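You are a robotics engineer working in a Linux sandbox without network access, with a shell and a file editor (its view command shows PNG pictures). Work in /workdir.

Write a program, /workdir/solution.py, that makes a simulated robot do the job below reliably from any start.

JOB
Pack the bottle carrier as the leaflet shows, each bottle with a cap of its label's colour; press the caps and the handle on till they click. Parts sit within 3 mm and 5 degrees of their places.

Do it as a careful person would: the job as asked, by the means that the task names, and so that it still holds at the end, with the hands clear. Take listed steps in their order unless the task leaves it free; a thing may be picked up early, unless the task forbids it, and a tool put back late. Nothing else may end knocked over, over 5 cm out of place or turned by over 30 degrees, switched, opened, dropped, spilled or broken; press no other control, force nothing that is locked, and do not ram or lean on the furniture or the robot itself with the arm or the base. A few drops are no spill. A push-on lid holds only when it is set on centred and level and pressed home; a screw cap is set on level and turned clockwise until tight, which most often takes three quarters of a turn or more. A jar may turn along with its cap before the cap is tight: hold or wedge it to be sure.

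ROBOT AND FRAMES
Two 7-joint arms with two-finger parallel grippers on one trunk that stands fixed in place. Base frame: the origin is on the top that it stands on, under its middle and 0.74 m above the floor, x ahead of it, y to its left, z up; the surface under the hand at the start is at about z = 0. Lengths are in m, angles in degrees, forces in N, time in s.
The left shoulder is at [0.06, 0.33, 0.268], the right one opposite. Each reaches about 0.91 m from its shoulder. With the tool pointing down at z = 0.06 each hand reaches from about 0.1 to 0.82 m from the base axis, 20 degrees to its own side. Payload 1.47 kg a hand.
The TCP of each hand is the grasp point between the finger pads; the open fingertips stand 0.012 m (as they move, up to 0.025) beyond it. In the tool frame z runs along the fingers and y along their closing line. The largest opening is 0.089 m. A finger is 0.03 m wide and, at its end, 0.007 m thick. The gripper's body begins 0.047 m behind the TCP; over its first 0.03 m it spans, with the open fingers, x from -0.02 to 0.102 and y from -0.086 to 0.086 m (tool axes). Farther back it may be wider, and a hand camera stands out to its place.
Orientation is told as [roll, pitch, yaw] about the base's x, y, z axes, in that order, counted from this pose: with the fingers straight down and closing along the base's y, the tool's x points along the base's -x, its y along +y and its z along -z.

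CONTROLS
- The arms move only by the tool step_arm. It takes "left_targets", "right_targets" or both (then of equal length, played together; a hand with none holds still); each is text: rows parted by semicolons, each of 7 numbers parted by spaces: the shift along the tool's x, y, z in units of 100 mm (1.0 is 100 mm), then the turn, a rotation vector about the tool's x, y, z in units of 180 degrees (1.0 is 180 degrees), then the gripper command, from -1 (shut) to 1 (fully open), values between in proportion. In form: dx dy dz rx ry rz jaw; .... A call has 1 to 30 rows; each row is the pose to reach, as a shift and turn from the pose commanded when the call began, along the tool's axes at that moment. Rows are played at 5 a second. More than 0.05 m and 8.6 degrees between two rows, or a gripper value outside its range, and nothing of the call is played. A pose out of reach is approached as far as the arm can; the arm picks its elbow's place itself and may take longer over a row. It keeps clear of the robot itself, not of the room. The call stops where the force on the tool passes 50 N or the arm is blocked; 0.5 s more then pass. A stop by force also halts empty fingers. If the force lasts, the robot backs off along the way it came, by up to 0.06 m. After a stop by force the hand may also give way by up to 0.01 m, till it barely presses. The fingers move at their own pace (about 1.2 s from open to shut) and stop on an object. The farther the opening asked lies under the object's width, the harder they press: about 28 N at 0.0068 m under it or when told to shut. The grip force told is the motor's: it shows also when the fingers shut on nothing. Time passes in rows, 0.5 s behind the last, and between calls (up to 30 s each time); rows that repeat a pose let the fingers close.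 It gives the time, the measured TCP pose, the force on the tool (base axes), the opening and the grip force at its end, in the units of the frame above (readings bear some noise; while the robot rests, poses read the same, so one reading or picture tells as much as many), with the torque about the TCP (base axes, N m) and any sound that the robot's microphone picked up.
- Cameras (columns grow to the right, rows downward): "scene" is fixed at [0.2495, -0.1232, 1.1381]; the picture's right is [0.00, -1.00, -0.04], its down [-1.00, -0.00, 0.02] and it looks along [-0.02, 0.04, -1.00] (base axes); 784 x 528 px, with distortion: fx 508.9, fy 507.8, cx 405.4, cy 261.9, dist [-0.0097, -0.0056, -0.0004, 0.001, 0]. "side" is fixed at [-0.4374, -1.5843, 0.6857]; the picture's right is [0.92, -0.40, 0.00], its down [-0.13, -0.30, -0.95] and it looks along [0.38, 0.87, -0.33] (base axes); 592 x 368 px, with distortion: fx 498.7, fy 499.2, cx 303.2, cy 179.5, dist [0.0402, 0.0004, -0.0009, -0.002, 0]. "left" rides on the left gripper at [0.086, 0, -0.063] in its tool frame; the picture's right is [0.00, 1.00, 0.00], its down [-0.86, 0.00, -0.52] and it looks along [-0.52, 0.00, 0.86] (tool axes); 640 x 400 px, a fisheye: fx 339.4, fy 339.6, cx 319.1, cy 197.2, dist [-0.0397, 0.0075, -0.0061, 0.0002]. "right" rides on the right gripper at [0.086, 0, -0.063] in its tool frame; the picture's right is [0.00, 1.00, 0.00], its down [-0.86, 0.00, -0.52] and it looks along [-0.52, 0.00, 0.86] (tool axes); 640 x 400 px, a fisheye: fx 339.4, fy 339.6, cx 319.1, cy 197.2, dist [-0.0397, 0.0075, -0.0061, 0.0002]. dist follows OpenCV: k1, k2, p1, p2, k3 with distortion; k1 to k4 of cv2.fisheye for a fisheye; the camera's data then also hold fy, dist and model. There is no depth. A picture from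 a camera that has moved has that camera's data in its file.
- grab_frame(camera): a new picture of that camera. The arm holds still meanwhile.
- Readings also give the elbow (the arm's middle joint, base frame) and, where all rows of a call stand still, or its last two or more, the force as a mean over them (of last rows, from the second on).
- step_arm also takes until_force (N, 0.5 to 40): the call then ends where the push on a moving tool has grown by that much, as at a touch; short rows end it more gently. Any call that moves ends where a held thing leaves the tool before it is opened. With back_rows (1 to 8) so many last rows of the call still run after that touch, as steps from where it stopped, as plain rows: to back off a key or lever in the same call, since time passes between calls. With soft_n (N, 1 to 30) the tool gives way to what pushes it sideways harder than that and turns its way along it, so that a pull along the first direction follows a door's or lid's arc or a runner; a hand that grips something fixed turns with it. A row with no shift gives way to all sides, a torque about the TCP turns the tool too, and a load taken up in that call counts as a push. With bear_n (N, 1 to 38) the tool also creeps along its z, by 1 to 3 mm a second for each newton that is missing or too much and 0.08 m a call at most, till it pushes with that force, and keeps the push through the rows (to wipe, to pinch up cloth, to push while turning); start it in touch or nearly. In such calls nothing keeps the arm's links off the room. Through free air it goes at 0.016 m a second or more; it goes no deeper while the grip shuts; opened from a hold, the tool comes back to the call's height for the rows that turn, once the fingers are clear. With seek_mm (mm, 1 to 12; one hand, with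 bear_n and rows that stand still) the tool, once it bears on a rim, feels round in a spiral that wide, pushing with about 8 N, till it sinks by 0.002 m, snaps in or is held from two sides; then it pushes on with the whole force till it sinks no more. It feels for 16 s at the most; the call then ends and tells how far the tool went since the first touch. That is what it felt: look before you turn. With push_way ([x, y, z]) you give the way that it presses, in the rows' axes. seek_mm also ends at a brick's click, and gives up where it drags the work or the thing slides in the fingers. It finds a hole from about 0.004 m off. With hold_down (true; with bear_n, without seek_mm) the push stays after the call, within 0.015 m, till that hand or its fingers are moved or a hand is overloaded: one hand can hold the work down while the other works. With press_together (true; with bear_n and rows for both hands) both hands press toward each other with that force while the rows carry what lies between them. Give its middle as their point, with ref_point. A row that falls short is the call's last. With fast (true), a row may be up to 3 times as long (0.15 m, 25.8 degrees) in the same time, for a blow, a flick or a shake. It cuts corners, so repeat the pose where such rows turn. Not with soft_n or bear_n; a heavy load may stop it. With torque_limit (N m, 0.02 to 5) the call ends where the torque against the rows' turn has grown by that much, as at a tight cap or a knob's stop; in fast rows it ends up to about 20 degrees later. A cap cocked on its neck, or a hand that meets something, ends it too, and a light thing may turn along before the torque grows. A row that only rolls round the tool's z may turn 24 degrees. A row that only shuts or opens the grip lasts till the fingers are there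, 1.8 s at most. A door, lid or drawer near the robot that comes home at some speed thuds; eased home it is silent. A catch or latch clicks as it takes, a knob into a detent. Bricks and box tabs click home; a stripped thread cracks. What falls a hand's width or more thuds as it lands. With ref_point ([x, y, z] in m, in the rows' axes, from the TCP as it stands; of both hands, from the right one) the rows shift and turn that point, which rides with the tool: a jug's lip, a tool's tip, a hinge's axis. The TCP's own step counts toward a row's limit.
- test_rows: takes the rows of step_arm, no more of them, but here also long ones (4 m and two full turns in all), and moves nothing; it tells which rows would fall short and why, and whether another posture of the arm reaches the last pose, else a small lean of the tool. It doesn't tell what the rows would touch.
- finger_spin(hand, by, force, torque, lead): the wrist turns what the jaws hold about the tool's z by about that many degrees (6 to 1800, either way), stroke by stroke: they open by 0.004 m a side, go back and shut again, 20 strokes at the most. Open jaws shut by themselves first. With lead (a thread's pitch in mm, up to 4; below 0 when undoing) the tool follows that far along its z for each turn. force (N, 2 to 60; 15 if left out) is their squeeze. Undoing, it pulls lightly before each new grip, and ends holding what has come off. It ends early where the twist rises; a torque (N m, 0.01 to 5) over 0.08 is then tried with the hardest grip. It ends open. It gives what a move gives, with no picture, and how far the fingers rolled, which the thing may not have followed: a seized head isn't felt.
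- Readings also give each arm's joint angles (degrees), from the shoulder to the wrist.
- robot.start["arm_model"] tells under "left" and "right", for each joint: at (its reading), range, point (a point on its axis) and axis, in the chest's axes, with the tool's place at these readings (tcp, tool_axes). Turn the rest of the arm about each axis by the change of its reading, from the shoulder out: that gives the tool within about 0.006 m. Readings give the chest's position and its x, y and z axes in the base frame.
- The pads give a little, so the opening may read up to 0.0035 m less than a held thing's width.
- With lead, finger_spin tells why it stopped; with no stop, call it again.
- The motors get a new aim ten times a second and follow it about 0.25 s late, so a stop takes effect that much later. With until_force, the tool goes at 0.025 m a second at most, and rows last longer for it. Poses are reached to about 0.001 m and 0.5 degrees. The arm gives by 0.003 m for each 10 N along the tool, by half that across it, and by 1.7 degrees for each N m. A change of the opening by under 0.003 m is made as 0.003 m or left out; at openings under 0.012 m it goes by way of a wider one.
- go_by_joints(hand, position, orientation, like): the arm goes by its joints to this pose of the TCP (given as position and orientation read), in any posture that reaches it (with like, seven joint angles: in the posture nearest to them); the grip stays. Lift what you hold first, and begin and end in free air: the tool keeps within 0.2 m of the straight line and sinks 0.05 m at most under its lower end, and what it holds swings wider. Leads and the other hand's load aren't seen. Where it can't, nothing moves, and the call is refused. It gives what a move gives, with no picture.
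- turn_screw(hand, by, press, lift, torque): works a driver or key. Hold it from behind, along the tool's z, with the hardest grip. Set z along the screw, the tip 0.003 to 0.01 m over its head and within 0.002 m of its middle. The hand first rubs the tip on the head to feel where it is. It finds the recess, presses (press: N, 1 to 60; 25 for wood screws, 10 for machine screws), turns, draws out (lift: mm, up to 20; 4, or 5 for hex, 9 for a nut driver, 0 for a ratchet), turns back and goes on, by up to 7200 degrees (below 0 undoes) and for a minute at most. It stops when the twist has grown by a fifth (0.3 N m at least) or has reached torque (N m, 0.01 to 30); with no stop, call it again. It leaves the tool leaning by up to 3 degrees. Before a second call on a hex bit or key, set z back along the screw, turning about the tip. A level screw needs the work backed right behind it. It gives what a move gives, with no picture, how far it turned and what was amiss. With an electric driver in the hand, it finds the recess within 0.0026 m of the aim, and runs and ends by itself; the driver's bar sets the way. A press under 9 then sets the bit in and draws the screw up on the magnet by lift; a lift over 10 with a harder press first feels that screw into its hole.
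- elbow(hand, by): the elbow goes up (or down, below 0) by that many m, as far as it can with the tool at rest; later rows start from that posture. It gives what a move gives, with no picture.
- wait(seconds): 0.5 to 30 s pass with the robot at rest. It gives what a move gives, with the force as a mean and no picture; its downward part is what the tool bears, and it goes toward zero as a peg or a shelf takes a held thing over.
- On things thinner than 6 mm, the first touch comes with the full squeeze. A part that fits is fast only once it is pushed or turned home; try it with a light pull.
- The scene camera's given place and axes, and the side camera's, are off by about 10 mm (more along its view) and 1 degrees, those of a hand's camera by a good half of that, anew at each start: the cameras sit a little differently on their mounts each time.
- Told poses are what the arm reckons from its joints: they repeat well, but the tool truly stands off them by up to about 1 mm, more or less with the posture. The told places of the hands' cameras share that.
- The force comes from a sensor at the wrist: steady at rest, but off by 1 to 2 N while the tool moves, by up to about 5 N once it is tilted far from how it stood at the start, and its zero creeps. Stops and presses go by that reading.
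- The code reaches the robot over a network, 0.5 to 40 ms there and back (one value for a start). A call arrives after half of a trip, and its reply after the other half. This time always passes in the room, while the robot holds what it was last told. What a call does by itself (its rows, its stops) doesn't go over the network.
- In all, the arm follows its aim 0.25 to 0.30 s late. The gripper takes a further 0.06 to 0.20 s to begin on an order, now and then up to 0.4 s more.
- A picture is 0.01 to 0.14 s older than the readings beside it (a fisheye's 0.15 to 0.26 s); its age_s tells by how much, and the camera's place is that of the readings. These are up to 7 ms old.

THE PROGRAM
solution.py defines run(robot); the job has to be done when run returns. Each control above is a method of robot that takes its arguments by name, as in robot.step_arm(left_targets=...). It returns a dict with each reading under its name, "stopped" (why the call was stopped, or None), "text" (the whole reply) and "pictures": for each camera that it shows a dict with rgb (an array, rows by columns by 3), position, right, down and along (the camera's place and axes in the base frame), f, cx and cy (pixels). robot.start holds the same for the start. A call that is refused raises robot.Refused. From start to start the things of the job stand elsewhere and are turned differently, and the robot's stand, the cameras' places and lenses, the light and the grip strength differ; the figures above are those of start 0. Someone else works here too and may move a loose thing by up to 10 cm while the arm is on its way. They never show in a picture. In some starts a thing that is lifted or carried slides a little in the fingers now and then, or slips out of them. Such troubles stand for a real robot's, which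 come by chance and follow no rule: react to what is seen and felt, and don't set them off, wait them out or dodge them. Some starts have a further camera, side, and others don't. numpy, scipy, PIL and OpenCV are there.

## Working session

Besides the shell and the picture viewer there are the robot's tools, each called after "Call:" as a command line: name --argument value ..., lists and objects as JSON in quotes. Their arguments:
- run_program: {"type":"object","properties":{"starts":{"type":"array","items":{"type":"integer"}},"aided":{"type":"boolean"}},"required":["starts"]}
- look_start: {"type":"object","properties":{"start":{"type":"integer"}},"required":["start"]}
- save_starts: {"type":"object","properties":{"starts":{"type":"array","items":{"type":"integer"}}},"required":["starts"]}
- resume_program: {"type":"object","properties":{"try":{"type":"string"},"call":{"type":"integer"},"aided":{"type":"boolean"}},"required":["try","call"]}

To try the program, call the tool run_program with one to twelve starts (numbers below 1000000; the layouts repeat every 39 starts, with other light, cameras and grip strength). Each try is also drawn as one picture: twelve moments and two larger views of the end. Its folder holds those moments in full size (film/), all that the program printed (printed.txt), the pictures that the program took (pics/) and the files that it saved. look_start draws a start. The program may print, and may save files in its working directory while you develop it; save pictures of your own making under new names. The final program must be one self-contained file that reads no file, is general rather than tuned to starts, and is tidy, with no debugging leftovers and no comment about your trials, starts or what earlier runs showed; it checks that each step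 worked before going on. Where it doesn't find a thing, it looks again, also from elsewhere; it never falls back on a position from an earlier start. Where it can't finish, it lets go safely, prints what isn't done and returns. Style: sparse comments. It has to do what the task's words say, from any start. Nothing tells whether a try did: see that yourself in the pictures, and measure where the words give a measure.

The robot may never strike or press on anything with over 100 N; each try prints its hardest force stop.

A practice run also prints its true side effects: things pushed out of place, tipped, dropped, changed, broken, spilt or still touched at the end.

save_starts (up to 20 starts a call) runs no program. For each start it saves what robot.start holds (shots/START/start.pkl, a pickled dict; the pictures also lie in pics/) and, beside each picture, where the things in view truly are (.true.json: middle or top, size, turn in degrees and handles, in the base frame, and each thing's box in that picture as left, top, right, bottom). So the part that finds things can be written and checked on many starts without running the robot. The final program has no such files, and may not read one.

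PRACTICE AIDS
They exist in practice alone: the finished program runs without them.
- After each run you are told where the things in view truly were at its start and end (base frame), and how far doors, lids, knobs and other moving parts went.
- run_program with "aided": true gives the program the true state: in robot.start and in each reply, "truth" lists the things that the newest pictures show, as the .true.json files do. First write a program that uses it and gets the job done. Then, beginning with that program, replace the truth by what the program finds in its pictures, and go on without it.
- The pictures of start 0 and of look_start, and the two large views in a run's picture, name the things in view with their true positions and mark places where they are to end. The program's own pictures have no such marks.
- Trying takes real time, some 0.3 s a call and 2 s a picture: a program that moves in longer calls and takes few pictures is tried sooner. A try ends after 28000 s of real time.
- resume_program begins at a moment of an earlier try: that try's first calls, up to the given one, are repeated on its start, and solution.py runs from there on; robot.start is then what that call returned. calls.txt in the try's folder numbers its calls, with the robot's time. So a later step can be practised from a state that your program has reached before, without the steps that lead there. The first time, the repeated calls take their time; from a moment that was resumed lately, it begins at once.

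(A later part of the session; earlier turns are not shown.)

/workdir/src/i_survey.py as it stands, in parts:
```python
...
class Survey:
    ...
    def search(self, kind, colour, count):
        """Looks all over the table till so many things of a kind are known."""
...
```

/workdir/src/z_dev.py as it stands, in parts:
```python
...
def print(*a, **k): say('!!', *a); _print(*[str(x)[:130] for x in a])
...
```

```bash
cd /workdir; cat src/h_world.py src/i_survey.py; cat src/z_dev.py
```

```text
# ---------------------------------------------------------------- what is where

class World:
    def __init__(self):
        self.things = []
        self.packed = []
        self.slots = list(RACK)
        self.wall = shift(y=9)
        self.upset = False  # whether anything has fallen
        self.due = {("carrier", None): 1, ("rack", None): 1, ("long", None): 1, ("short", None): 2,
                    **{(kind, colour): 2 for kind in ("bottle", "cap") for colour in COLOURS}, ("handle", None): 1}

    def all(self, kind, colour=None):
        return [t for t in self.things if (t.kind, t.colour) == (kind, colour)]

    def one(self, kind):
        if not self.all(kind):
            raise Trouble(f"the {kind} is not to be seen")
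        return self.all(kind)[0]

    def model(self, kind, colour):
        thing = Thing(kind, colour, parts=rack_shape(self.slots) if kind == "rack" else None)
        thing.packed = self.packed if kind == "carrier" else []
        return thing

    def dividers(self):
        return [Thing(kind, T=rack.T @ shift(0, y, FLOOR)) for rack in self.all("rack") for kind, y in self.slots]

    def supply(self, kind, colour=None):
        return self.all(kind, colour) + [t for t in self.dividers() if t.kind == kind]

    def around(self, shot, load=None, but=None):
        """Everything that may hide a thing in this picture."""
        hand = [fingers_in(shot)] + ([load] if load else []) if shot.hand else []
        return hand + [part for t in self.things if t is not but for part in [t] + t.contents]

    def beside(self, thing):
        """Every single part but that one."""
        things = [part for t in self.things if t.kind != "rack" for part in [t] + t.contents] + self.dividers()
        things += [Thing("rack", T=rack.T, parts=rack_shape()) for rack in self.all("rack")]
        return [t for t in things if not thing or t.kind != thing.kind or apart(t.T, thing.T)[0] > 0.015]

    def room(self, hand, but=None):
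        return Room(hand, self.beside(but), self.wall)

    def source_of(self, part):
        """The known thing that a part is, or the rack that it stands in."""
        if part.kind in HALF and abs(part.T[2, 3] - FLOOR) < 0.002:
            return next(iter(self.all("rack")), None)
        return min(self.all(part.kind, part.colour), key=lambda t: apart(t.T, part.T)[0], default=None)

    def lift(self, part):
        source = self.source_of(part)
        self.due[part.kind, part.colour] -= 1
        if source.kind == "rack":
            self.set_slot(min(self.slots, key=lambda slot: abs(slot[1] - (inv(source.T) @ part.T)[1, 3])), False)
        else:
            self.forget(source)

    def leave(self, part, T=None):
        """Notes that a part is out of the hand again: set down at T, or fallen."""
        self.due[part.kind, part.colour] += 1
        self.upset = True
        if T is not None:
            self.things.append(Thing(part.kind, part.colour, T))

    def follow(self, shot, thing, load=None):
        """Brings a known thing's place up to date; tells whether it is there."""
        others, trial = self.around(shot, load, thing), thing.at(thing.T)
        twins = [t for t in others if t.kind == thing.kind]
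        found = [trial] if settle(shot, trial, others) > 0.2 and not overlaps(trial, twins) else []
        sure = (thing.kind == "carrier" or (thing.kind in HALF and thing.tipped < 2)
                or (thing.colour and not self.upset and trial.merit > 0.35))
        seen, _, match = sight_of(shot, trial, others)
        plain = seen > 0.9 and from_above(shot, trial.middle)
        if (plain and not (found and sure)) or (not found and match < 0.7):  # long edges also fit where a thing is off along them
            trial.merit += 0.05
            near = thing.middle, np.ptp(thing.cloud, axis=0).max() / 2 + 0.05
            found += find(shot, thing, others, near, 1, self.upset, 0.22)
        if found:
            self.put(thing, max(found, key=lambda t: t.merit).T)
        return bool(found)

    @staticmethod
    def put(thing, T):
        if thing.kind == "carrier":
            T = min(copies("carrier", T), key=lambda C: apart(C, thing.T)[1])
        thing.place.T = T

    def see(self, shot, load=None):
        """Follows the things in plain view, forgets those that are gone, and looks for those that are missing."""
        eye, confirmed = shot.camera[:3, 3], []
        if self.upset and shot.hand:
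            self.see_slots(shot, load)
        for thing in list(self.things):
            seen, bare, _ = sight_of(shot, thing, self.around(shot, load, thing))
            if thing.kind == "leaflet" or not shot.hand or seen < 0.35 or np.linalg.norm(thing.T[:3, 3] - eye) > 0.6:
                continue
            if self.follow(shot, thing, load):
                confirmed.append(thing)
            elif bare > 0.65 and seen > 0.6:
                self.forget(thing)
        self.see_leaflet(shot, load)
        near = eye, 0.62 if shot.hand else np.inf
        for (kind, colour), due in self.due.items():
            missing = due - len(self.all(kind, colour)) - sum(slot[0] == kind for slot in self.slots)
            if missing > 0:
                found = find(shot, self.model(kind, colour), self.around(shot, load), near, missing, self.upset)
                confirmed += [self.add(thing) for thing in found]
        return confirmed

    def see_slots(self, shot, load):
        """Tells from their overhanging ends which dividers stand in the rack."""
        for rack, slot in itertools.product(self.all("rack"), RACK):
            ends = [(s * x, slot[1], 0.062) for s in (-1, 1) for x in np.linspace(0.02, HALF[slot[0]] - 0.004, 12)]
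            X = apply(rack.seen_from(shot), ends)
            rest = Thing("rack", T=rack.T, parts=rack_shape([other for other in RACK if other != slot]))
            X = X[shot.inside(shot.pixel(X)) & ~in_the_way(shot, self.around(shot, load, rack) + [rest], 9 * X)]
            if len(X) > 7 and np.linalg.norm(X[0]) < 0.45:
                self.set_slot(slot, sample(shot.looks["wood"], shot.pixel(X)).mean() > 0.3)

    def set_slot(self, slot, filled):
        if filled != (slot in self.slots):
            self.slots = [other for other in self.slots if other != slot] + [slot] * bool(filled)
            self.things = [self.model("rack", None).at(t.T) if t.kind == "rack" else t for t in self.things]

    def see_leaflet(self, shot, load):
        """Keeps the best sighting of the leaflet, which also tells where the wall behind it is."""
        known = next(iter(self.all("leaflet")), None)
        if known and known.merit > 0.38:
            return
        for leaflet in find(shot, Thing("leaflet"), self.around(shot, load, known), (0, np.inf)):
            wall = leaflet.T @ inv(LEAN) @ shift(y=0.22)
            ahead = -apply(inv(wall), list(SHOULDER.values()))[:, 1].max()
            leaflet.merit = leaflet.merit if shot.hand else min(leaflet.merit, 0.37)
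            if ahead > 0.05 and (not known or leaflet.merit > known.merit):
                self.things = [t for t in self.things if t is not known] + [leaflet]
                self.wall = wall @ shift(y=max(0, 0.16 - ahead))

    def add(self, thing):
        if thing.kind == "carrier" and self.packed:
            T, thing = thing.T, self.last_carrier
            self.put(thing, T)
        self.things.append(thing)
        return thing

    def forget(self, thing):
        if thing in self.things:
            self.things.remove(thing)
        if thing.kind == "carrier":
            self.last_carrier = thing


# ---------------------------------------------------------------- looking round

IDLE = ((0.4, 0.36, 0), (0.3, 0.57, 0), (0.2, 0.6, -25))  # radius, height and pitch of an idle hand


def seat_camera(shot):
    """Finds how a hand's camera sits from the outline of the fingers."""
    tried = []
    for offset in [side + z * EZ for z in (0, 0.014, -0.012) for side in [0 * EZ, *0.007 * circle(6)]]:
        shot.mount.T = shift(*offset)
        tried.append((fit([(shot, fingers_in(shot), [])], [shot.mount], (20, 10, 5, 2.5))[0][0], shot.mount.T))
        if tried[-1][0] > 0.75:
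            break
    shot.mount.T = max(tried, key=lambda t: t[0])[1]


def viewpoints(point, height):
    """Tool poses from whose camera, at that height, the point is in plain view; each with its pitch."""
    for yaw, pitch in itertools.product(range(0, 360, 20), (0, 20, 35)):
        R = (turn(EZ, yaw) @ FLIP @ turn(EY, pitch))[:3, :3]
        ray = R @ (-0.34, 0, 0.94)
        yield pose(point + ray * (height - point[2]) / ray[2] - R @ LENS[:3, 3], R), pitch


def colour_order(shot, leaflet):
    """The colours of the leaflet's view from above, left to right; None unless they are plain to see."""
    spots = np.array(list(itertools.product(np.arange(0.04, 0.165, 0.002), np.arange(0.01, 0.09, 0.002), [0])))
    uv = shot.project(apply(leaflet.T, spots))
    across = {colour: spots[shot.inside(uv) & (sample(shot.looks[colour], uv) > 0.6), 0] for colour in COLOURS}
    if min(map(len, across.values())) < 45:
        return None
    order = sorted(COLOURS, key=lambda colour: np.median(across[colour]))
    columns = np.diff([np.median(across[colour]) for colour in order])
    return tuple(order) if np.abs(columns - 0.031).max() < 0.007 else None


class Survey:
    """The two arms and what they know of the table."""

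    def __init__(self, robot):
        self.robot, self.world = robot, World()
        self.arms = {hand: Arm(robot, hand) for hand in HANDS}
        self.arms["left"].other, self.arms["right"].other = self.arms["right"], self.arms["left"]
        self.order = None
        self.checked = []

    def look(self, arm):
        shot = arm.look()
        self.checked += self.world.see(shot, arm.load)
        for leaflet in self.world.all("leaflet"):
            self.order = self.order or colour_order(shot, leaflet)
        return shot

    def look_from_above(self):
        picture = self.arms["left"].call("grab_frame", camera="scene")["pictures"]["scene"]
        self.overview = Shot(picture, Guess(np.eye(4), (0,) * 6))
        self.world.see(self.overview)

    def park(self, arm, work=()):
        """Takes an arm aside, well away from these poses of the other one."""
        busy = np.concatenate([bones(arm.other.hand, T) for T in (arm.other.aim, *work)])
        if arm.parked and spacing(bones(arm.hand, arm.aim), busy) > 0.3:
            return
        arm.back_out()
        room, side, spots = self.world.room(arm.hand), np.sign(SHOULDER[arm.hand][1]), []
        arm.untwist(room)
        for (r, z, pitch), azimuth in itertools.product(IDLE, range(-90, 120, 20)):
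            T = at_bearing(arm.hand, r, side * azimuth, z, 0, arm.bearing[4] if arm.load else pitch)
            space, off_wall = spacing(bones(arm.hand, T), busy), room.off_wall(T)
            if space > APART + 0.02 and off_wall > 0.025:
                spots.append((abs(azimuth - 70) / 200 + 4 * z + 3 * (ramp(space, 0.35, 0.1) + ramp(off_wall, 0.08, -0.04)), T))
        for _, T in cheapest(spots, lambda T: 0 if room.free([T], arm.gap, arm.load) > 0.02 else np.inf):
            if apart(T, arm.aim)[0] < 0.01:
                break
            if (path := arm.route(T, room)) and arm.can_play(path):
                arm.travel(path, room)
                break
        else:
            return
        arm.parked = True

    def plan(self, arm, room, T, beyond=()):
        """A route to T from which the arm can go on to the poses beyond, with the other one out of the way; or None."""
        self.park(arm.other, [T, *beyond])
        arm.untwist(room)
        path = arm.route(T, room)
        return path if path and arm.can_play(path + [*beyond]) else None

    def view(self, point, height, hands=HANDS, wrist=None):
        """Takes a hand's camera to where it sees the point; gives the picture, or None."""
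        rooms = {hand: self.world.room(hand) for hand in hands}
        options = [(rooms[hand].strain(T) + pitch / 25 + 0.5 * self.arms[hand].parked
                    + (0 if wrist is None else abs(bearing(hand, T)[3] - wrist) / 15), (self.arms[hand], T))
                   for hand in hands for T, pitch in viewpoints(point, height)]
        clear = cheapest(options, lambda o: 0 if rooms[o[0].hand].free([o[1]], o[0].gap, o[0].load) > 0.02 else np.inf)
        for _, (arm, T) in itertools.islice(clear, 4):
            if path := self.plan(arm, rooms[arm.hand], T):
                arm.travel(path, rooms[arm.hand])
                return self.look(arm)
        return None

    def calibrate(self, arm):
        """Refines how the camera sits, from pictures of the carrier and the fingers taken from several sides."""
        shots = []
        for wrist, height, opening in 2 * ((-100, 0.36, 0.0888), (-30, 0.29, 0.0888), (40, 0.36, 0.03), (110, 0.29, 0.06)):
            carrier, arm.opening = self.need("carrier")[0], opening
            before, self.checked = carrier.T, [t for t in self.checked if t is not carrier]
            shot = self.view(apply(carrier.T, (0, 0, 0.05)), height, [arm.hand], wrist)
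            if apart(carrier.T, before)[0] > 0.015:
                shots = []
            if shot and carrier in self.checked:
                shots.append(shot)
            if len(shots) == 4:
                break
        if len(shots) > 1:
            views = [(shot, carrier, self.world.around(shot, but=carrier)) for shot in shots]
            views += [(shot, fingers_in(shot), []) for shot in shots]
            free = [arm.mount, resting(carrier, up=0.0007)]
            fit(views, free, (12, 7, 4))
            fit(views, free + [shot.error for shot in shots], (3, 2.5))
            carrier.place.T = planar(*carrier.T[:2, 3], yaw_of(carrier.T))

    def search(self, kind, colour, count):
        """Looks all over the table till so many things of a kind are known."""
        def short():
            return len(self.world.supply(kind, colour)) < count

        if short():
            for arm in self.arms.values():
                self.park(arm)
            self.look_from_above()
        for r, azimuth, hand in itertools.product((0.3, 0.62), (-45, 10, 65, -100), HANDS):
            if short():
                self.view(at_bearing(hand, r, azimuth * np.sign(SHOULDER[hand][1]), 0)[:3, 3], 0.42, [hand])

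    def need(self, kind, colour=None):
        self.search(kind, colour, 1)
        if not self.world.supply(kind, colour):
            raise Trouble(f"no {Thing(kind, colour)} was found")
        return self.world.supply(kind, colour)

    def prepare(self):
        for arm in self.arms.values():
            seat_camera(arm.look())
            self.look(arm)
        self.look_from_above()
        for arm in self.arms.values():
            self.park(arm)
        self.look_from_above()
        self.need("leaflet")
        for arm in self.arms.values():
            self.calibrate(arm)
            for thing in list(self.world.things):
                nearest = min(HANDS, key=lambda hand: bearing(hand, thing.T)[0])
                if nearest == arm.hand and thing not in self.checked and thing.kind != "leaflet":
                    self.view(thing.T[:3, 3], 0.42)
        leaflet = self.world.one("leaflet")
        for height in (0.4, 0.3, 0.48):
            if not self.order:
                self.view(apply(leaflet.T, (0.1, 0.05, 0)), height)
        carrier = self.need("carrier")[0]
        carrier.place.T = max(copies("carrier", carrier.T), key=lambda T: T[:3, 0] @ leaflet.T[:3, 0])


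# ---- development only
import pickle, time, traceback, os
np.set_printoptions(suppress=True, precision=2, linewidth=220)
DEV = dict(n=0, t=0, job=None, pics=0, cpu=time.process_time())
def pv(T): v = to_vec(T); return np.r_[v[:3] * 1e3, np.degrees(v[3:])].round(2)
_print = print
def say(*a): _print(f"[{DEV['n']} t{DEV['t']:.0f} p{DEV['pics']}]", *a, file=open('log.txt', 'a'), flush=True)
def print(*a, **k): say('!!', *a); _print(*[str(x)[:130] for x in a])
_call = Arm.call
def call(self, control, **k):
    r = _call(self, control, **k); DEV['n'] += 1; DEV['t'] = r.get('time', DEV['t'])
    if r.get('heard'): say('   heard', r['heard'])
    if control == 'test_rows' and 'short' in r['text']: say('   test_rows', r['text'][:150])
    if control == 'go_by_joints': say('   UNTWIST', self.hand, self.joints, r[self.hand + '_joint angles'], r['stopped'])
    if control == 'elbow': say('   elbow', self.hand, k['by'], r[self.hand + '_elbow'])
    if control == 'grab_frame': DEV['pics'] += 1; DEV['pic'] = r['pictures'][k['camera']]
    return r
Arm.call = call
_look = Arm.look
def look(self):
    s = _look(self); j = DEV['job']; s.n = DEV['pics']; w = j.world
    ok, jpg = cv2.imencode('.png', DEV['pic']['rgb'][..., ::-1])
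    pickle.dump(dict(pic={**DEV['pic'], 'rgb': None}, png=jpg, hand=self.hand, tool=s.base, gap=s.gap, upset=w.upset, mount=self.mount.T, slots=list(w.slots), due=dict(w.due),
                     things=[(t.kind, t.colour, t.T) for t in w.things], packed=[(t.kind, t.colour, t.T) for t in w.packed],
                     load=self.load and (self.load.kind, self.load.colour, self.load.T)), open(f"s{s.n:03d}.pkl", 'wb'))
    return s
Arm.look = look
def wrap(cls, name, show):
    f = getattr(cls, name) if cls else globals()[name]
    def g(*a, **k):
        r = f(*a, **k); m = show(r, *a)
        if m: say(name, *m)
        return r
    setattr(cls, name, g) if cls else globals().__setitem__(name, g)
def brief(t): return f"{(t.colour or '')[:1]}{t.kind[:3]}{'^' * t.tipped}({t.T[0,3]*1e3:.0f},{t.T[1,3]*1e3:.0f})"
_see = World.see
def see(self, shot, load=None):
    old = {id(t): (t, t.T) for t in self.things}; r = _see(self, shot, load)
    m = ['+' + brief(t) for t in self.things if id(t) not in old] + ['-' + brief(t) for t, _ in old.values() if t not in self.things]
    m += ['~' + brief(t) + '%.0f' % (1e3 * apart(t.T, T)[0]) for t, T in old.values() if apart(t.T, T)[0] > 0.008]
    if m: say('see', shot.hand, *m)
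    return r
World.see = see
wrap(Survey, 'calibrate', lambda r, s, arm: (arm.hand, pv(arm.mount.T), pv(s.world.one('carrier').T)))
wrap(Survey, 'prepare', lambda r, s: (s.order, *[brief(t) for t in s.world.things]))
wrap(Hands, 'go_over', lambda r, s, step, aside: ('=====', str(step), r[0].hand, brief(r[1]), 'direct' if r[3] else 'INDIRECT', bearing(r[0].hand, r[0].way[1])))
wrap(Hands, 'set_down', lambda r, s, arm: (brief(s.world.things[-1]), arm.bearing))
wrap(Hands, 'check_load', lambda r, s, arm, shot: r is not None and (round(r, 2), pv(arm.load.T @ FLIP), arm.gap))
wrap(Job, 'go_to_seat', lambda r, s, arm, step: (bearing(arm.hand, arm.aim),))
wrap(None, 'measure', lambda r, shot, thing, *a: (str(thing), pv(inv(thing.T) @ r)))
def note(self, what, x, arm, seat=None, point=None, free=None):
    if seat is None: return say('  ', what, round(x * 1e3, 1))
    w = arm.wrench - (0 if free is None else free); R = seat[:3, :3]
    say('  ', what, round(x * 1e3, 1), 'at', (apply(inv(seat) @ arm.pose @ arm.load.T, point) - point) * 1e3, 'rot', pv(inv(seat) @ arm.pose @ arm.load.T)[3:], 'F', w[:3] @ R, 'M', w[3:] @ R)
Hands.note = note
wrap(Arm, 'grip', lambda r, s, o: (o, s.gap, s.reply[s.hand + '_finger_force']))
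def plain(t): return t and (t.kind, t.colour, t.T, (getattr(t, 'width', 0), getattr(t, 'was', 0)))
def dump(j, i):
    w = j.world
    st = dict(upset=w.upset, fallen=plain(j.fallen), order=j.order, slots=w.slots, wall=w.wall, due=w.due, things=[plain(t) for t in w.things], packed=[plain(t) for t in w.packed],
              arms={h: {**{k: v for k, v in vars(a).items() if k not in ('robot', 'mount', 'load', 'reply', 'shot', 'other')}, 'reply': {k: v for k, v in a.reply.items() if k not in ('pictures',)}, 'mount': a.mount.T, 'load': plain(a.load)} for h, a in j.arms.items()})
    pickle.dump(st, open(f"state{DEV['n']}.pkl", 'wb'))
def restore(j, st):
    w = j.world; j.order = st['order']; w.slots = st['slots']; w.wall = st['wall']; w.due = st['due']; w.upset = st.get('upset', False); f = st.get('fallen'); j.fallen = f and Thing(*f[:3])
    for k in HALF: w.due.setdefault((k, None), sum(s[0] == k for s in w.slots))
    w.packed += [Thing(k, c, T) for k, c, T, _ in st['packed']]; w.things = [w.model(k, c).at(T) for k, c, T, _ in st['things']]
    for t in w.things: t.merit = 1
    for h, a in j.arms.items():
        d = dict(st['arms'][h]); a.mount.T = d.pop('mount'); l = d.pop('load'); a.load = l and Thing(l[0], l[1], l[2], hand=h); vars(a).update(d)
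        if 'wrist_sense' in d: a.sense = np.array([-1 if h == 'left' else 1] * 6 + [d['wrist_sense']])
        if l: a.load.width, a.load.was = l[3] if isinstance(l[3], tuple) else (GRIP[l[0]].width, 0)
    j.look_from_above()
    for a in j.arms.values(): a.look()
_pack = Job.try_step
def pack(self, step, *a):
    if a[0] == 0: DEV['n0'] = DEV['n']
    if len(self.world.packed) >= DROPS.get('until', 99) and a[0] == 0: raise Stuck('dev until')
    if DEV['n'] - DEV['n0'] > 330: raise Stuck('dev limit')
    dump(self, 0); say('pack', str(step)); return _pack(self, step, *a)
Job.try_step = pack
STATE = None
_prepare = Survey.prepare
def prepare(self):
    if STATE is None: return _prepare(self)
    import base64; restore(self, pickle.loads(base64.b64decode(STATE)))
Survey.prepare = prepare
_init = Survey.__init__
def init(self, robot):
    if STATE is not None:
        import base64; st = pickle.loads(base64.b64decode(STATE))
        robot.start = {**st['arms']['left']['reply'], **robot.start, 'arm_model': {h: {'axis': [[0, 0, 1]] * 7} for h in HANDS}}
    _init(self, robot); DEV['job'] = self
Survey.__init__ = init
_run = run
def run(robot):
    try: _run(robot)
    except Exception as e: say(traceback.format_exc()); _print('CRASH', repr(e)[:150])
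    say('end cpu', round(time.process_time() - DEV['cpu']))
_slot = World.set_slot
def set_slot(self, slot, filled):
    if filled != (slot in self.slots): say('slot', slot, filled)
    _slot(self, slot, filled)
World.set_slot = set_slot
DROPS = {}
_check = Hands.check_grip
def check_grip(arm):
    _check(arm)
    j = DEV['job']; key = len(j.world.packed)
    if DROPS.get(key):
        x, y, z, pitch = DROPS[key].pop(0)
        if x is None:
            arm.line(shift(z=z - arm.aim[2, 3]) @ arm.aim @ turn(EY, pitch)); arm.grip(0.03); arm.call('wait', seconds=2); arm.grip(0); say('DEV DROP'); _check(arm)
        T = planar(x, y, 0, z) @ turn(EZ, bearing(arm.hand, shift(x, y))[1]) @ FLIP @ turn(EY, arm.bearing[4] + pitch)
        room = j.world.room(arm.hand); arm.travel(j.plan(arm, room, T), room); arm.grip(0.08); arm.call('wait', seconds=2); arm.grip(0); say('DEV DROP'); _check(arm)
Hands.check_grip = staticmethod(check_grip)
```

```bash
cd /workdir; cat ed.py lg.sh lg2.sh; cat mock.py | head -120; cat t58.py
```

```text
def sub(f,a,b):
    f='/workdir/src/'+f.replace('.py','')+'.py'; s=open(f).read(); assert s.count(a)==1,(f,s.count(a),a); open(f,'w').write(s.replace(a,b))
def between(f,a,b,new):
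    f='/workdir/src/'+f.replace('.py','')+'.py'; s=open(f).read(); assert s.count(a)==1,(f,s.count(a),a); i=s.index(a); j=s.index(b,i+len(a)) if b else len(s); open(f,'w').write(s[:i]+new+s[j:])
#!/bin/bash
# lg.sh RUN [pattern]: short digest of each try of a run
for d in /workdir/runs/$(printf %03d $1)_start*; do echo "== $(basename $d) $(tail -1 $d/log.txt | cut -c1-40)"; grep -E "${2:-!!|thud|Error|crack}" $d/log.txt | cut -c1-${3:-170}; done
#!/bin/bash
grep -vE "elbow|push|check_load|measure carrier|go_to_seat|DEV DROP|left the fingers|\] pack |grip 0\.0|grip 0 0.0 |heard snap" /workdir/runs/$(printf %03d $1)_start$2*/log.txt | sed -n "${3:-1,90}p" | cut -c1-${4:-160}
from dev import *
import dev, types
LAY=pickle.load(open('/workdir/lay.pkl','rb'))
class Refused(Exception): pass
def mock_job(k, verbose=False, jitter=None):
    st=pickle.load(open(f'/workdir/shots/{k}/start.pkl','rb'))
    rb=types.SimpleNamespace(start=st,Refused=Refused)
    j=Job(rb); w=j.world; j.order=COLOURS; j.stats=dict(rows=0,parks=0,wall=9,apart=9)
    for kind,c,T in LAY[k]:
        if jitter is not None and kind=='carrier': T=shift(*jitter)@T
        if kind=='short': continue
        if kind=='long':
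            sh=[U for q,_,U in LAY[k] if q=='short'][0]; T=planar(*T[:2,3],yaw_of(T))
            if apply(inv(T),sh[:3,3])[1]>0: T=T@turn(EZ,180)
            kind,T='rack',T@shift(y=-0.04)
        t=w.model(kind,c).at(T); t.merit=1; w.things.append(t)
        if kind=='leaflet':
            wall=T@inv(LEAN)@shift(y=0.22); ahead=-apply(inv(wall),list(SHOULDER.values()))[:,1].max(); w.wall=wall@shift(y=max(0,0.16-ahead))
    for a in j.arms.values(): a.shot=Shot(st['pictures'][a.hand],a.mount,a.hand,a.pose,a.gap); a.job=j; a.reply=dict(a.reply)
    return j
def play(self,path,**o):
    self.parked=False; j=self.job; j.stats['rows']+=len(path)+3; b=self.bearing[3]
    for T in path:
        n=bearing(self.hand,T)[3]; b=n+360*round((b-n)/360)
    j.stats['apart']=min(j.stats['apart'],self.off_other(path)); j.stats['wall']=min(j.stats['wall'],min(Room.off_wall(types.SimpleNamespace(hand=self.hand,wall=j.world.wall),T) for T in path))
    T=self.aim=path[-1]; r=self.reply; h=self.hand
    r[h+'_position']=T[:3,3]; r[h+'_orientation']=Rotation.from_matrix(T[:3,:3]@DOWN).as_euler('xyz',degrees=True)
    r[h+'_joint angles']=[0]*6+[b*self.sense[6]]; r[h+'_elbow']=bones(h,T)[1]; r[h+'_finger_gap']=self.opening or getattr(self,'want',None) or 0
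    return False
Arm.play=play
Arm.call=lambda self,c,**k: dict(self.reply,text='')
def look(self): self.job.checked+=self.job.world.things; return self.preview(self.aim)
Arm.look=look
Survey.look=lambda self,arm: arm.look()
def lfa(self): self.overview=Shot(self.robot.start['pictures']['scene'],Guess(np.eye(4),(0,)*6))
Survey.look_from_above=lfa
World.follow=lambda *a: True
dev.measure=lambda shot,thing,*a: thing.T
dev.sight_end=lambda *a: None
dev.seat_camera=lambda s: None
dev.fit=lambda *a: None
Hands.check_load=lambda *a: None
Job.slot_in=lambda self,arm,seat: arm.line(shift(z=LET_GO[arm.load.kind])@seat@inv(arm.load.T))
Job.push_in=lambda self,arm,seat,n: arm.line(seat@inv(arm.load.T))
Job.press_home=lambda self,arm,step: self.press(arm,apply(step.T,({'long': 0.012, 'short': 0.025}.get(step.kind, 0), 0, HEIGHT[step.kind])),8) is not None
_take=Job.take
def take(self,step,aside=False):
    r,d=_take(self,step,aside); self.log.append(f"{r.hand[0]}{bearing(r.hand,r.aim)[4]:.0f}"+'*'*(not d)); return r,d
Job.take=take
_go=Job.go_over
def go_over(self,step,aside):
    r=_go(self,step,aside); r[0].want=r[2].width; return r
Job.go_over=go_over
_lg=Job.let_go
def let_go(self,arm,*x):
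    _lg(self,arm,*x)
    for a in self.arms.values(): a.want=None
Job.let_go=let_go
def one(k,jitter=None):
    j=mock_job(k,jitter=jitter); j.log=[]; t0=time.time(); msg='ok'
    try:
        j.prepare()
        for step in steps_for(COLOURS):
            msg=str(step); j.try_step(step,0)
        for a in j.arms.values(): j.park(a)
        msg='ok'
    except Trouble as t: msg='FAIL '+msg+': '+str(t)
    return j,f"{k:2d} {msg} rows {j.stats['rows']} wall {j.stats['wall']:.3f} apart {j.stats['apart']:.2f} {time.time()-t0:.0f}s "+' '.join(j.log)
def two(k): return one(k)[1]
def from_state(run,n):
    st=pickle.load(open(rundir(run)+f'/state{n}.pkl','rb')); j=mock_job(int(run.split('.')[1])%39); w=j.world; j.log=[]
    w.slots,w.wall,w.due=st['slots'],st['wall'],st['due']; w.packed+=[Thing(k,c,T) for k,c,T,_ in st['packed']]; w.things=[w.model(k,c).at(T) for k,c,T,_ in st['things']]
    for h,a in j.arms.items():
        d=st['arms'][h]; a.reply=dict(d['reply']); a.aim,a.opening,a.parked=d['aim'],d['opening'],d['parked']
    j.look_from_above(); return j
if __name__=='__main__':
    from multiprocessing import Pool
    ks=[int(a) for a in sys.argv[1:]] or range(39)
    for r in Pool(2).imap(two,ks): print(r,flush=True)
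from mock import *
j=from_state('44.39',534); w=j.world; w.upset=True
steps=steps_for(COLOURS)
j.try_step(steps[len(w.packed)],0); print(j.log)
j=from_state('44.49',390); w=j.world
j.try_step(steps[len(w.packed)],0); print(j.log,j.stats,[a.bearing for a in j.arms.values()])
```

```bash
cd /workdir; grep -v "elbow\|grip" runs/046_start88/log.txt | cut -c1-170 | sed -n 14,110p
```

```text
[92 t133 p18]    end 0.4
[96 t140 p19] measure carrier [ 0.29  0.51  0.4   0.02 -0.01  0.01]
[96 t140 p19] go_to_seat [  0.67 -38.58   0.16 -36.31  30.09]
[99 t144 p19]    rim -1.0 at [-9.85 19.86 63.2 ] rot [0.15 0.2  0.18] F [-0.57  0.57  0.9 ] M [-0.06  0.07 -0.03]
[102 t148 p19]    rim 1.0 at [ 9.01 20.62 63.25] rot [0.15 0.   0.18] F [-0.24  0.27  1.1 ] M [-0.08  0.02 -0.04]
[108 t152 p19]    peck 6.0 at [-1.97  0.32 60.16] rot [-0.02  2.93 -0.02] F [-0.33 -0.84  0.5 ] M [ 0.07 -0.01  0.04]
[110 t154 p19]    peck 6.5 at [-0.91 -0.05 61.17] rot [-0.03  2.93  0.08] F [ 0.05  0.19 -0.2 ] M [-0.03 -0.   -0.02]
[111 t154 p19]    level 0.0 at [-0.3  -0.91 55.84] rot [0.06 0.23 0.03] F [0.12 0.07 0.7 ] M [-0.02  0.06  0.01]
[112 t156 p19]    down 1.2 at [-0.9   0.   36.25] rot [0.06 0.23 0.03] F [ 0.62 -0.79 -0.5 ] M [0.11 0.04 0.06]
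[120 t172 p19]    height 3.0
[120 t172 p19] pack short divider
[125 t176 p20] go_over ===== short divider left sho(722,62) direct [  0.73 -22.1    0.07  -2.61  30.  ]
[129 t186 p21] measure short divider [ 0.11  0.12 -0.02  0.01  0.    0.04]
[132 t189 p21] slot ('short', -0.04) False
[137 t194 p22]    end -0.6
[141 t201 p23] measure carrier [-0.12 -0.07 -0.42  0.08 -0.02  0.14]
[141 t201 p23] go_to_seat [  0.64 -34.37   0.16  49.41  29.8 ]
[144 t206 p23]    rim -1.0 at [-8.89  6.12 64.37] rot [ 0.28 -0.02  0.06] F [-0.03 -0.1   0.3 ] M [-0.   -0.01  0.01]
[148 t211 p23]    rim 1.0 at [ 8.95  6.65 64.28] rot [ 0.28 -0.02  0.06] F [ 0.14 -0.25  0.9 ] M [0.02 0.01 0.01]
[152 t214 p23]    peck 6.0 at [-2.05  0.68 59.7 ] rot [0.1  4.11 0.16] F [-1.   -0.25 -0.5 ] M [-0.    0.03  0.01]
[154 t216 p23]    peck 6.5 at [ 1.22  0.27 63.85] rot [-0.08  4.21  0.17] F [ 1.16 -0.32  3.1 ] M [0.03 0.16 0.02]
[157 t218 p23]    peck 6.5 at [ 0.72  0.12 63.4 ] rot [0.01 4.01 0.11] F [-0.57  0.57  3.8 ] M [ 0.03  0.04 -0.  ]
[160 t220 p23]    peck 6.5 at [ 1.1  -1.42 63.42] rot [-0.01  4.11  0.91] F [-0.45  1.37  4.7 ] M [ 0.04  0.15 -0.03]
[163 t222 p23]    peck 6.5 at [ 1.7  -0.28 63.12] rot [0.1  4.11 0.36] F [-0.89  1.28  4.1 ] M [ 0.1   0.13 -0.  ]
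[166 t224 p23]    peck 6.5 at [ 3.28 -0.19 63.12] rot [0.1  4.11 0.36] F [-0.09  2.31  3.7 ] M [ 0.02  0.08 -0.03]
[169 t226 p23]    peck 6.5 at [ 4.33  0.08 63.22] rot [0.   4.11 0.41] F [-0.59  0.47  3.1 ] M [0.06 0.03 0.01]
[172 t229 p23]    peck 6.5 at [ 5.98  0.05 63.01] rot [0.   4.11 0.41] F [0.44 1.23 3.4 ] M [0.09 0.11 0.03]
[175 t231 p23]    peck 6.5 at [ 7.49 -0.17 62.79] rot [-0.08  4.01  0.37] F [ 0.48 -0.54  3.1 ] M [0.05 0.04 0.03]
[176 t232 p23] !! short divider: the short divider did not find its second groove
[176 t232 p23] pack short divider
[182 t237 p24]    end -1.3
[186 t246 p25] measure carrier [-0.05 -0.   -0.07  0.06 -0.01  0.15]
[186 t246 p25] go_to_seat [  0.64 -33.43   0.16  44.49  29.73]
[189 t251 p25]    rim -1.0 at [-9.23  6.29 62.73] rot [ 0.09  0.19 -0.16] F [-0.2   0.04  0.7 ] M [-0.03  0.07  0.01]
[192 t254 p25]    rim 1.0 at [ 9.29  6.59 63.89] rot [ 0.01 -0.21 -0.11] F [ 0.53  0.61 -0.2 ] M [-0.12 -0.01 -0.02]
[196 t257 p25]    peck 6.0 at [-1.42  0.04 59.88] rot [ 0.01  4.12 -0.11] F [-0.29  0.06  0.1 ] M [-0.03  0.04 -0.02]
[198 t258 p25]    peck 6.5 at [-0.07  0.62 63.03] rot [ 0.01  4.12 -0.11] F [-0.29  0.57  3.2 ] M [0.06 0.05 0.01]
[201 t260 p25]    peck 6.5 at [ 0.27  0.87 63.03] rot [ 0.03  4.12 -0.61] F [-0.39  0.59  3.5 ] M [ 0.04  0.11 -0.  ]
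[204 t263 p25]    peck 6.5 at [ 0.37 -0.75 62.5 ] rot [-0.02  4.02  0.69] F [0.26 0.76 2.8 ] M [-0.01  0.06 -0.02]
[207 t265 p25]    peck 6.5 at [ 1.08  0.01 62.95] rot [0.   4.22 0.09] F [-1.04  0.41  3.2 ] M [ 0.02  0.09 -0.  ]
[210 t267 p25]    peck 6.5 at [ 3.18  0.33 62.62] rot [0.   4.12 0.09] F [0.24 1.18 2.9 ] M [ 0.03  0.01 -0.01]
[213 t269 p25]    peck 6.5 at [ 4.46 -0.05 62.52] rot [-0.    4.12  0.19] F [1.14 0.59 2.3 ] M [ 0.01  0.06 -0.  ]
[216 t272 p25]    peck 6.5 at [ 5.45  0.51 62.35] rot [0.09 4.22 0.14] F [0.41 1.04 3.5 ] M [0.11 0.16 0.04]
[219 t274 p25]    peck 6.5 at [ 6.82  0.2  62.54] rot [0.   4.22 0.09] F [ 0.39 -0.08  2.5 ] M [ 0.02  0.05 -0.  ]
[220 t275 p25] !! short divider: the short divider did not find its second groove
[220 t275 p25] pack short divider
[226 t280 p26]    end -1.2
[230 t287 p27] measure carrier [ 0.05 -0.41 -0.13  0.09  0.01  0.03]
[230 t287 p27] go_to_seat [  0.64 -32.61   0.16  39.87  30.57]
[233 t292 p27]    rim -1.0 at [-8.77  6.45 63.45] rot [-0.01  0.06  0.01] F [ 0.12 -0.62  0.8 ] M [0.05 0.09 0.04]
[236 t294 p27]    rim 1.0 at [ 8.76  6.35 69.64] rot [-0.01  0.06  0.01] F [ 0.34  0.26 -0.2 ] M [-0.03  0.03  0.  ]
[241 t300 p27]    rim -1.0 at [-8.67  6.15 61.31] rot [ 0.07 -0.11  0.07] F [-0.22 -0.17  0.8 ] M [0.01 0.02 0.01]
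[244 t304 p27]    rim 1.0 at [ 8.96  5.53 59.03] rot [ 0.15 -0.11  0.13] F [-0.09 -1.5   0.2 ] M [ 0.1  -0.03  0.05]
[250 t308 p27]    peck 6.0 at [-1.19 -0.61 60.46] rot [0.16 3.86 0.02] F [ 0.09 -0.11 -0.1 ] M [0.03 0.05 0.01]
[252 t309 p27]    peck 6.5 at [ 0.39  0.4  64.12] rot [ 0.09  4.16 -0.44] F [0.23 0.98 4.6 ] M [ 0.01  0.3  -0.06]
[255 t312 p27]    peck 6.5 at [ 0.46  1.69 63.58] rot [ 0.11  4.46 -1.04] F [0.12 0.09 2.5 ] M [ 0.05  0.18 -0.  ]
[258 t314 p27]    peck 6.5 at [ 0.55 -0.86 63.16] rot [-0.03  4.36  0.31] F [0.5  0.74 3.3 ] M [ 0.    0.25 -0.05]
[261 t316 p27]    peck 6.5 at [ 1.45 -0.35 62.84] rot [-0.01  4.26 -0.19] F [0.22 0.07 3.1 ] M [ 0.05  0.15 -0.  ]
[264 t318 p27]    peck 6.5 at [ 3.07  0.5  62.61] rot [ 0.08  4.16 -0.14] F [0.43 0.95 2.7 ] M [0.06 0.07 0.02]
[267 t321 p27]    peck 6.5 at [ 3.81 -0.   62.41] rot [ 0.08  4.16 -0.14] F [0.46 0.45 2.4 ] M [0.04 0.08 0.01]
[270 t323 p27]    peck 6.5 at [ 5.32  0.71 62.31] rot [ 0.08  4.16 -0.14] F [0.96 1.19 2.1 ] M [ 0.03  0.01 -0.03]
[273 t325 p27]    peck 6.5 at [ 6.91 -0.23 62.31] rot [-0.01  4.16 -0.19] F [0.66 0.42 2.8 ] M [-0.05 -0.04 -0.05]
[274 t326 p27] !! short divider: the short divider did not find its second groove
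[274 t326 p27] pack short divider
[281 t332 p28]    end -1.9
[285 t346 p28] set_down sho(288,-70) [  0.47 -58.4    0.27  58.4   33.37]
[296 t362 p29] go_over ===== short divider right sho(285,-69) direct [  0.36  46.22   0.06 -45.63   0.  ]
[300 t372 p30] measure short divider [ 2.64 -0.07 -0.21  0.   -0.   -0.26]
[308 t382 p31]    end -0.3
[312 t391 p32] measure carrier [ 0.36 -0.47 -0.11 -0.    0.01 -0.1 ]
[312 t391 p32] go_to_seat [  0.64  29.8    0.16 -26.23  -0.  ]
[315 t396 p32]    rim -1.0 at [-9.95  7.29 63.97] rot [ 0.09 -0.2  -0.07] F [-0.08  0.31  0.7 ] M [-0.02  0.02 -0.  ]
[318 t399 p32]    rim 1.0 at [ 9.14  7.84 63.78] rot [ 0.09 -0.3  -0.07] F [ 0.05 -0.8   0.5 ] M [ 0.07  0.07 -0.  ]
[323 t403 p32]    peck 6.0 at [-2.41 -0.06 59.97] rot [ 0.1   3.86 -0.07] F [ 0.25  0.79 -0.1 ] M [0.01 0.06 0.02]
[325 t404 p32]    peck 6.5 at [-0.32 -0.55 59.37] rot [ 0.1   3.86 -0.07] F [-0.42 -0.28  0.  ] M [-0.02  0.   -0.01]
[326 t405 p32]    level 0.0 at [-1.46 -0.5  54.4 ] rot [-0.01 -0.14  0.13] F [ 0.11  0.19 -0.1 ] M [ 0.08 -0.14  0.01]
[327 t409 p32]    down 1.2 at [-0.86 -0.54  5.12] rot [-0.11 -0.14  0.13] F [-0.79  0.25 -0.  ] M [ 0.01 -0.14  0.02]
[335 t424 p32]    height 2.7
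[335 t424 p32] pack short divider
[346 t442 p33] go_over ===== short divider left sho(742,97) direct [  0.74 -19.01   0.07  -5.88  30.  ]
[350 t453 p34] measure short divider [-3.43 -0.01 -0.02  0.02 -0.    0.19]
[353 t456 p34] slot ('short', 0.0) False
[359 t464 p35]    end -0.3
[363 t472 p36] measure carrier [ 0.05 -1.09 -0.06 -0.06  0.02 -0.33]
[363 t472 p36] go_to_seat [  0.68 -35.3    0.16  39.02  30.2 ]
[366 t477 p36]    rim -1.0 at [-9.93  4.97 63.59] rot [-0.11 -0.07 -0.14] F [ 0.37 -0.42  1.3 ] M [0.02 0.11 0.03]
[369 t481 p36]    rim 1.0 at [ 8.71  4.58 63.64] rot [-0.11 -0.17 -0.14] F [-0.11 -0.09  0.5 ] M [-0.02 -0.06 -0.01]
[374 t485 p36]    peck 6.0 at [-1.87 -0.58 60.15] rot [-0.01  4.07 -0.29] F [-0.3   0.02 -0.  ] M [ 0.01 -0.04  0.01]
[376 t486 p36]    peck 6.5 at [-0.32 -0.19 60.33] rot [-0.01  4.17 -0.19] F [-0.34 -0.68 -0.3 ] M [ 0.01 -0.06  0.03]
[377 t488 p36]    level 0.0 at [-1.14 -0.02 54.44] rot [-0.19  0.17 -0.59] F [ 0.1  -0.01  0.3 ] M [ 0.01 -0.   -0.01]
[378 t492 p36]    down 1.2 at [-0.72  0.54  4.2 ] rot [-0.19  0.17 -0.59] F [ 0.16 -0.61 -0.3 ] M [0.03 0.02 0.05]
[386 t506 p36]    height 2.9
[386 t506 p36] pack green bottle
[395 t518 p37] go_over ===== green bottle right gbot(333,-206) direct [ 0.3  24.44  0.13  5.59 10.  ]
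[399 t529 p38] measure green bottle [ 0.    0.48  0.2   0.   -0.   -0.  ]
[411 t543 p39] check_load 0.66 [-20.27  -0.01 126.44   0.02  -9.82   0.  ] 0.0189
[415 t551 p40] check_load 0.68 [-20.     0.09 126.     0.02  -9.87   0.  ] 0.0189
```

```bash
cd /workdir; cat > t60.py <<'E'
import re,glob,numpy as np,collections
num=r'\[([^\]]*)\]'
out=collections.defaultdict(list)
for d in sorted(glob.glob('runs/04[0-6]_start*')):
    kind=None; seq=[]
    for l in open(d+'/log.txt'):
        m=re.search(r'pack (long|short)',l)
        if m: kind=m.group(1)
        m=re.search(r'peck (6\.[05]) at '+num+' rot '+num+' F '+num+' M '+num,l)
        if m:
            v=[np.array(x.split(),float) for x in m.groups()[1:]]
            if m.group(1)=='6.0': seq=[]; near=v[0]
            else: seq.append(v)
        if seq and ('level' in l or 'second groove' in l):
            out[kind].append((d[5:],near,seq,'level' in l)); seq=[]
for k,v in out.items():
    print(k,len(v),collections.Counter(len(s[2]) if s[3] else 0 for s in v))
    for d,near,seq,ok in v:
        if len(seq)>1 and '88' not in d: print('  ',d,'near(%.1f,%.1f)'%tuple(near[:2]),' '.join('(%.1f,%.1f,z%.1f,L%s)'%(*s[0],'%.0f'%(1e3*s[3][1]/s[2][2]) if s[2][2]>1.5 else '-') for s in seq[:6]),ok)
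E
python t60.py | cut -c1-220; grep -n "HALF\b.*=\|^RIM\|FLOOR =\|CELL" src/c_shapes.py | head; grep -n -A14 "def shape" src/c_shapes.py | head -50
```

```text
long 26 Counter({1: 24, 3: 1, 5: 1})
   044_start44 near(-1.0,0.1) (0.4,2.1,z63.4,L81) (0.1,1.7,z62.9,L79) (0.5,0.2,z60.1,L-) True
   046_start56 near(-2.6,0.4) (-0.2,-1.5,z63.1,L105) (-0.8,0.3,z62.2,L78) (-0.4,-1.5,z62.2,L92) (0.6,-0.1,z61.3,L84) (2.1,-0.5,z60.2,L-) True
short 60 Counter({1: 52, 0: 5, 3: 2, 4: 1})
   043_start22 near(-0.2,0.8) (0.8,-1.8,z63.8,L48) (0.7,-1.1,z63.2,L65) (1.2,-2.7,z62.9,L31) (2.3,-1.9,z62.8,L39) (4.0,-1.5,z62.7,L15) (4.4,-1.2,z62.0,L50) False
   043_start22 near(-1.4,1.0) (0.4,-1.4,z64.0,L56) (1.1,-0.7,z63.6,L60) (0.7,-2.6,z63.2,L65) (1.8,-1.0,z62.8,L59) (3.3,-1.4,z62.3,L52) (4.8,-1.3,z62.3,L42) False
   044_start48 near(-0.9,-0.3) (2.3,0.5,z63.9,L57) (2.1,1.3,z63.2,L61) (1.2,-0.6,z60.7,L-) True
   044_start49 near(-2.5,0.6) (-1.3,-1.0,z63.7,L72) (-1.1,0.2,z63.3,L55) (-0.9,-0.8,z63.1,L82) (0.2,-0.4,z60.3,L-) True
   046_start55 near(-0.6,0.1) (1.5,0.5,z63.7,L56) (1.4,1.6,z63.2,L80) (0.6,-0.3,z60.4,L-) True
5:RIM, FLOOR, POST, PEG, PEG_X = 0.072, 0.008, 0.166, 0.178, 0.086
6:CELL_X, CELL_Y = 0.049, 0.0245
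7:HALF = {"long": 0.0735, "short": 0.049}
77:def shape(kind, colour=None, lying=False):
78-    if kind in HALF:
79-        return divider_shape(kind)
80-    return {"carrier": carrier_shape, "rack": lambda: rack_shape(RACK), "leaflet": leaflet_shape,
81-            "bottle": lambda: bottle_shape(colour, lying),
82-            "cap": lambda: [Rod(0.012, (0, 0.027), colour, 0.0008)],
83-            "handle": lambda: [Box(both(0.1), both(0.012), (0, 0.016), "wood", 0.0003),
84-                               *(Hole(0.0042, x, 0.016, "wood") for x in both(PEG_X))]}[kind]()
85-
86-
87-LEAN, TIP = turn(EX, 60), turn(EY, 90)
88-Rest = collections.namedtuple("Rest", "T width low low_next")
89-
90-
91-@functools.lru_cache
```

```bash
cd /workdir; cat sh.py; grep -n -B1 -A32 "^def end_line" src/*.py | cut -d- -f3- | cut -c1-170 | head -70; python sh.py 46.88 22 23 24 25
```

```text
from dev import *
a=sys.argv; ns=[int(x) for x in a[2:] if x.isdigit()]
show(a[1],ns,sc=2 if len(ns)==1 else 1.5 if len(ns)<=2 else 1,cols=1 if len(ns)<=2 else 2,draw='raw' not in a)

src/d_fit.py:114:def end_line(shot, divider, x):
    """Points of the camera's frame, that far beyond the corner of a divider's near end that stands out in the picture."""
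    C, half = divider.seen_from(shot), HALF[divider.kind]
    return apply(C, np.outer(half + x, EX) + EZ * HEIGHT[divider.kind] * (inv(C)[0, 3] < half))


def sight_end(shot, divider, others):
    """The camera and the divider's near end, in the frame that the divider is told in; None unless it shows clearly."""
    X = end_line(shot, divider, np.arange(-0.025, 0.03, 0.0001))
    uv = shot.pixel(X + np.outer((-0.001, 0, 0.001), divider.seen_from(shot)[:3, 1])[:, None])
    colour = sample(shot.image, uv).mean(0) + 0.05
    tone = np.log(colour[:, 0] / colour[:, 1])
    level = np.convolve(tone, np.ones(20) / 20, "valid")
    inner, outer = level[:-40], level[40:]
    k = (np.minimum(inner, 0.4) - 2 * np.abs(outer)).argmax()
    if inner[k] < 0.2 or abs(outer[k]) > 0.12 or in_the_way(shot, others, 9 * X[k + 10:k + 50]).any():
        return None
    end = X[k + (tone[k:k + 60] > (inner[k] + outer[k]) / 2).sum()]
    return apply(divider.T @ inv(divider.seen_from(shot)), [0 * EZ, end])


def by_end(divider, sighting):
    """The divider's pose, moved lengthwise so that its near end lies on the line of sight."""
    if sighting is None:
        return divider.T
    (eye, end), half = apply(inv(divider.T), sighting), HALF[divider.kind]
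    z = HEIGHT[divider.kind] * (eye[0] < half)
    return divider.T @ shift(eye[0] + (end - eye)[0] * (z - eye[2]) / (end - eye)[2] - half)


def fingers_in(shot):
    return Thing("fingers", parts=finger_shape(shot.gap), hand=shot.hand)
```

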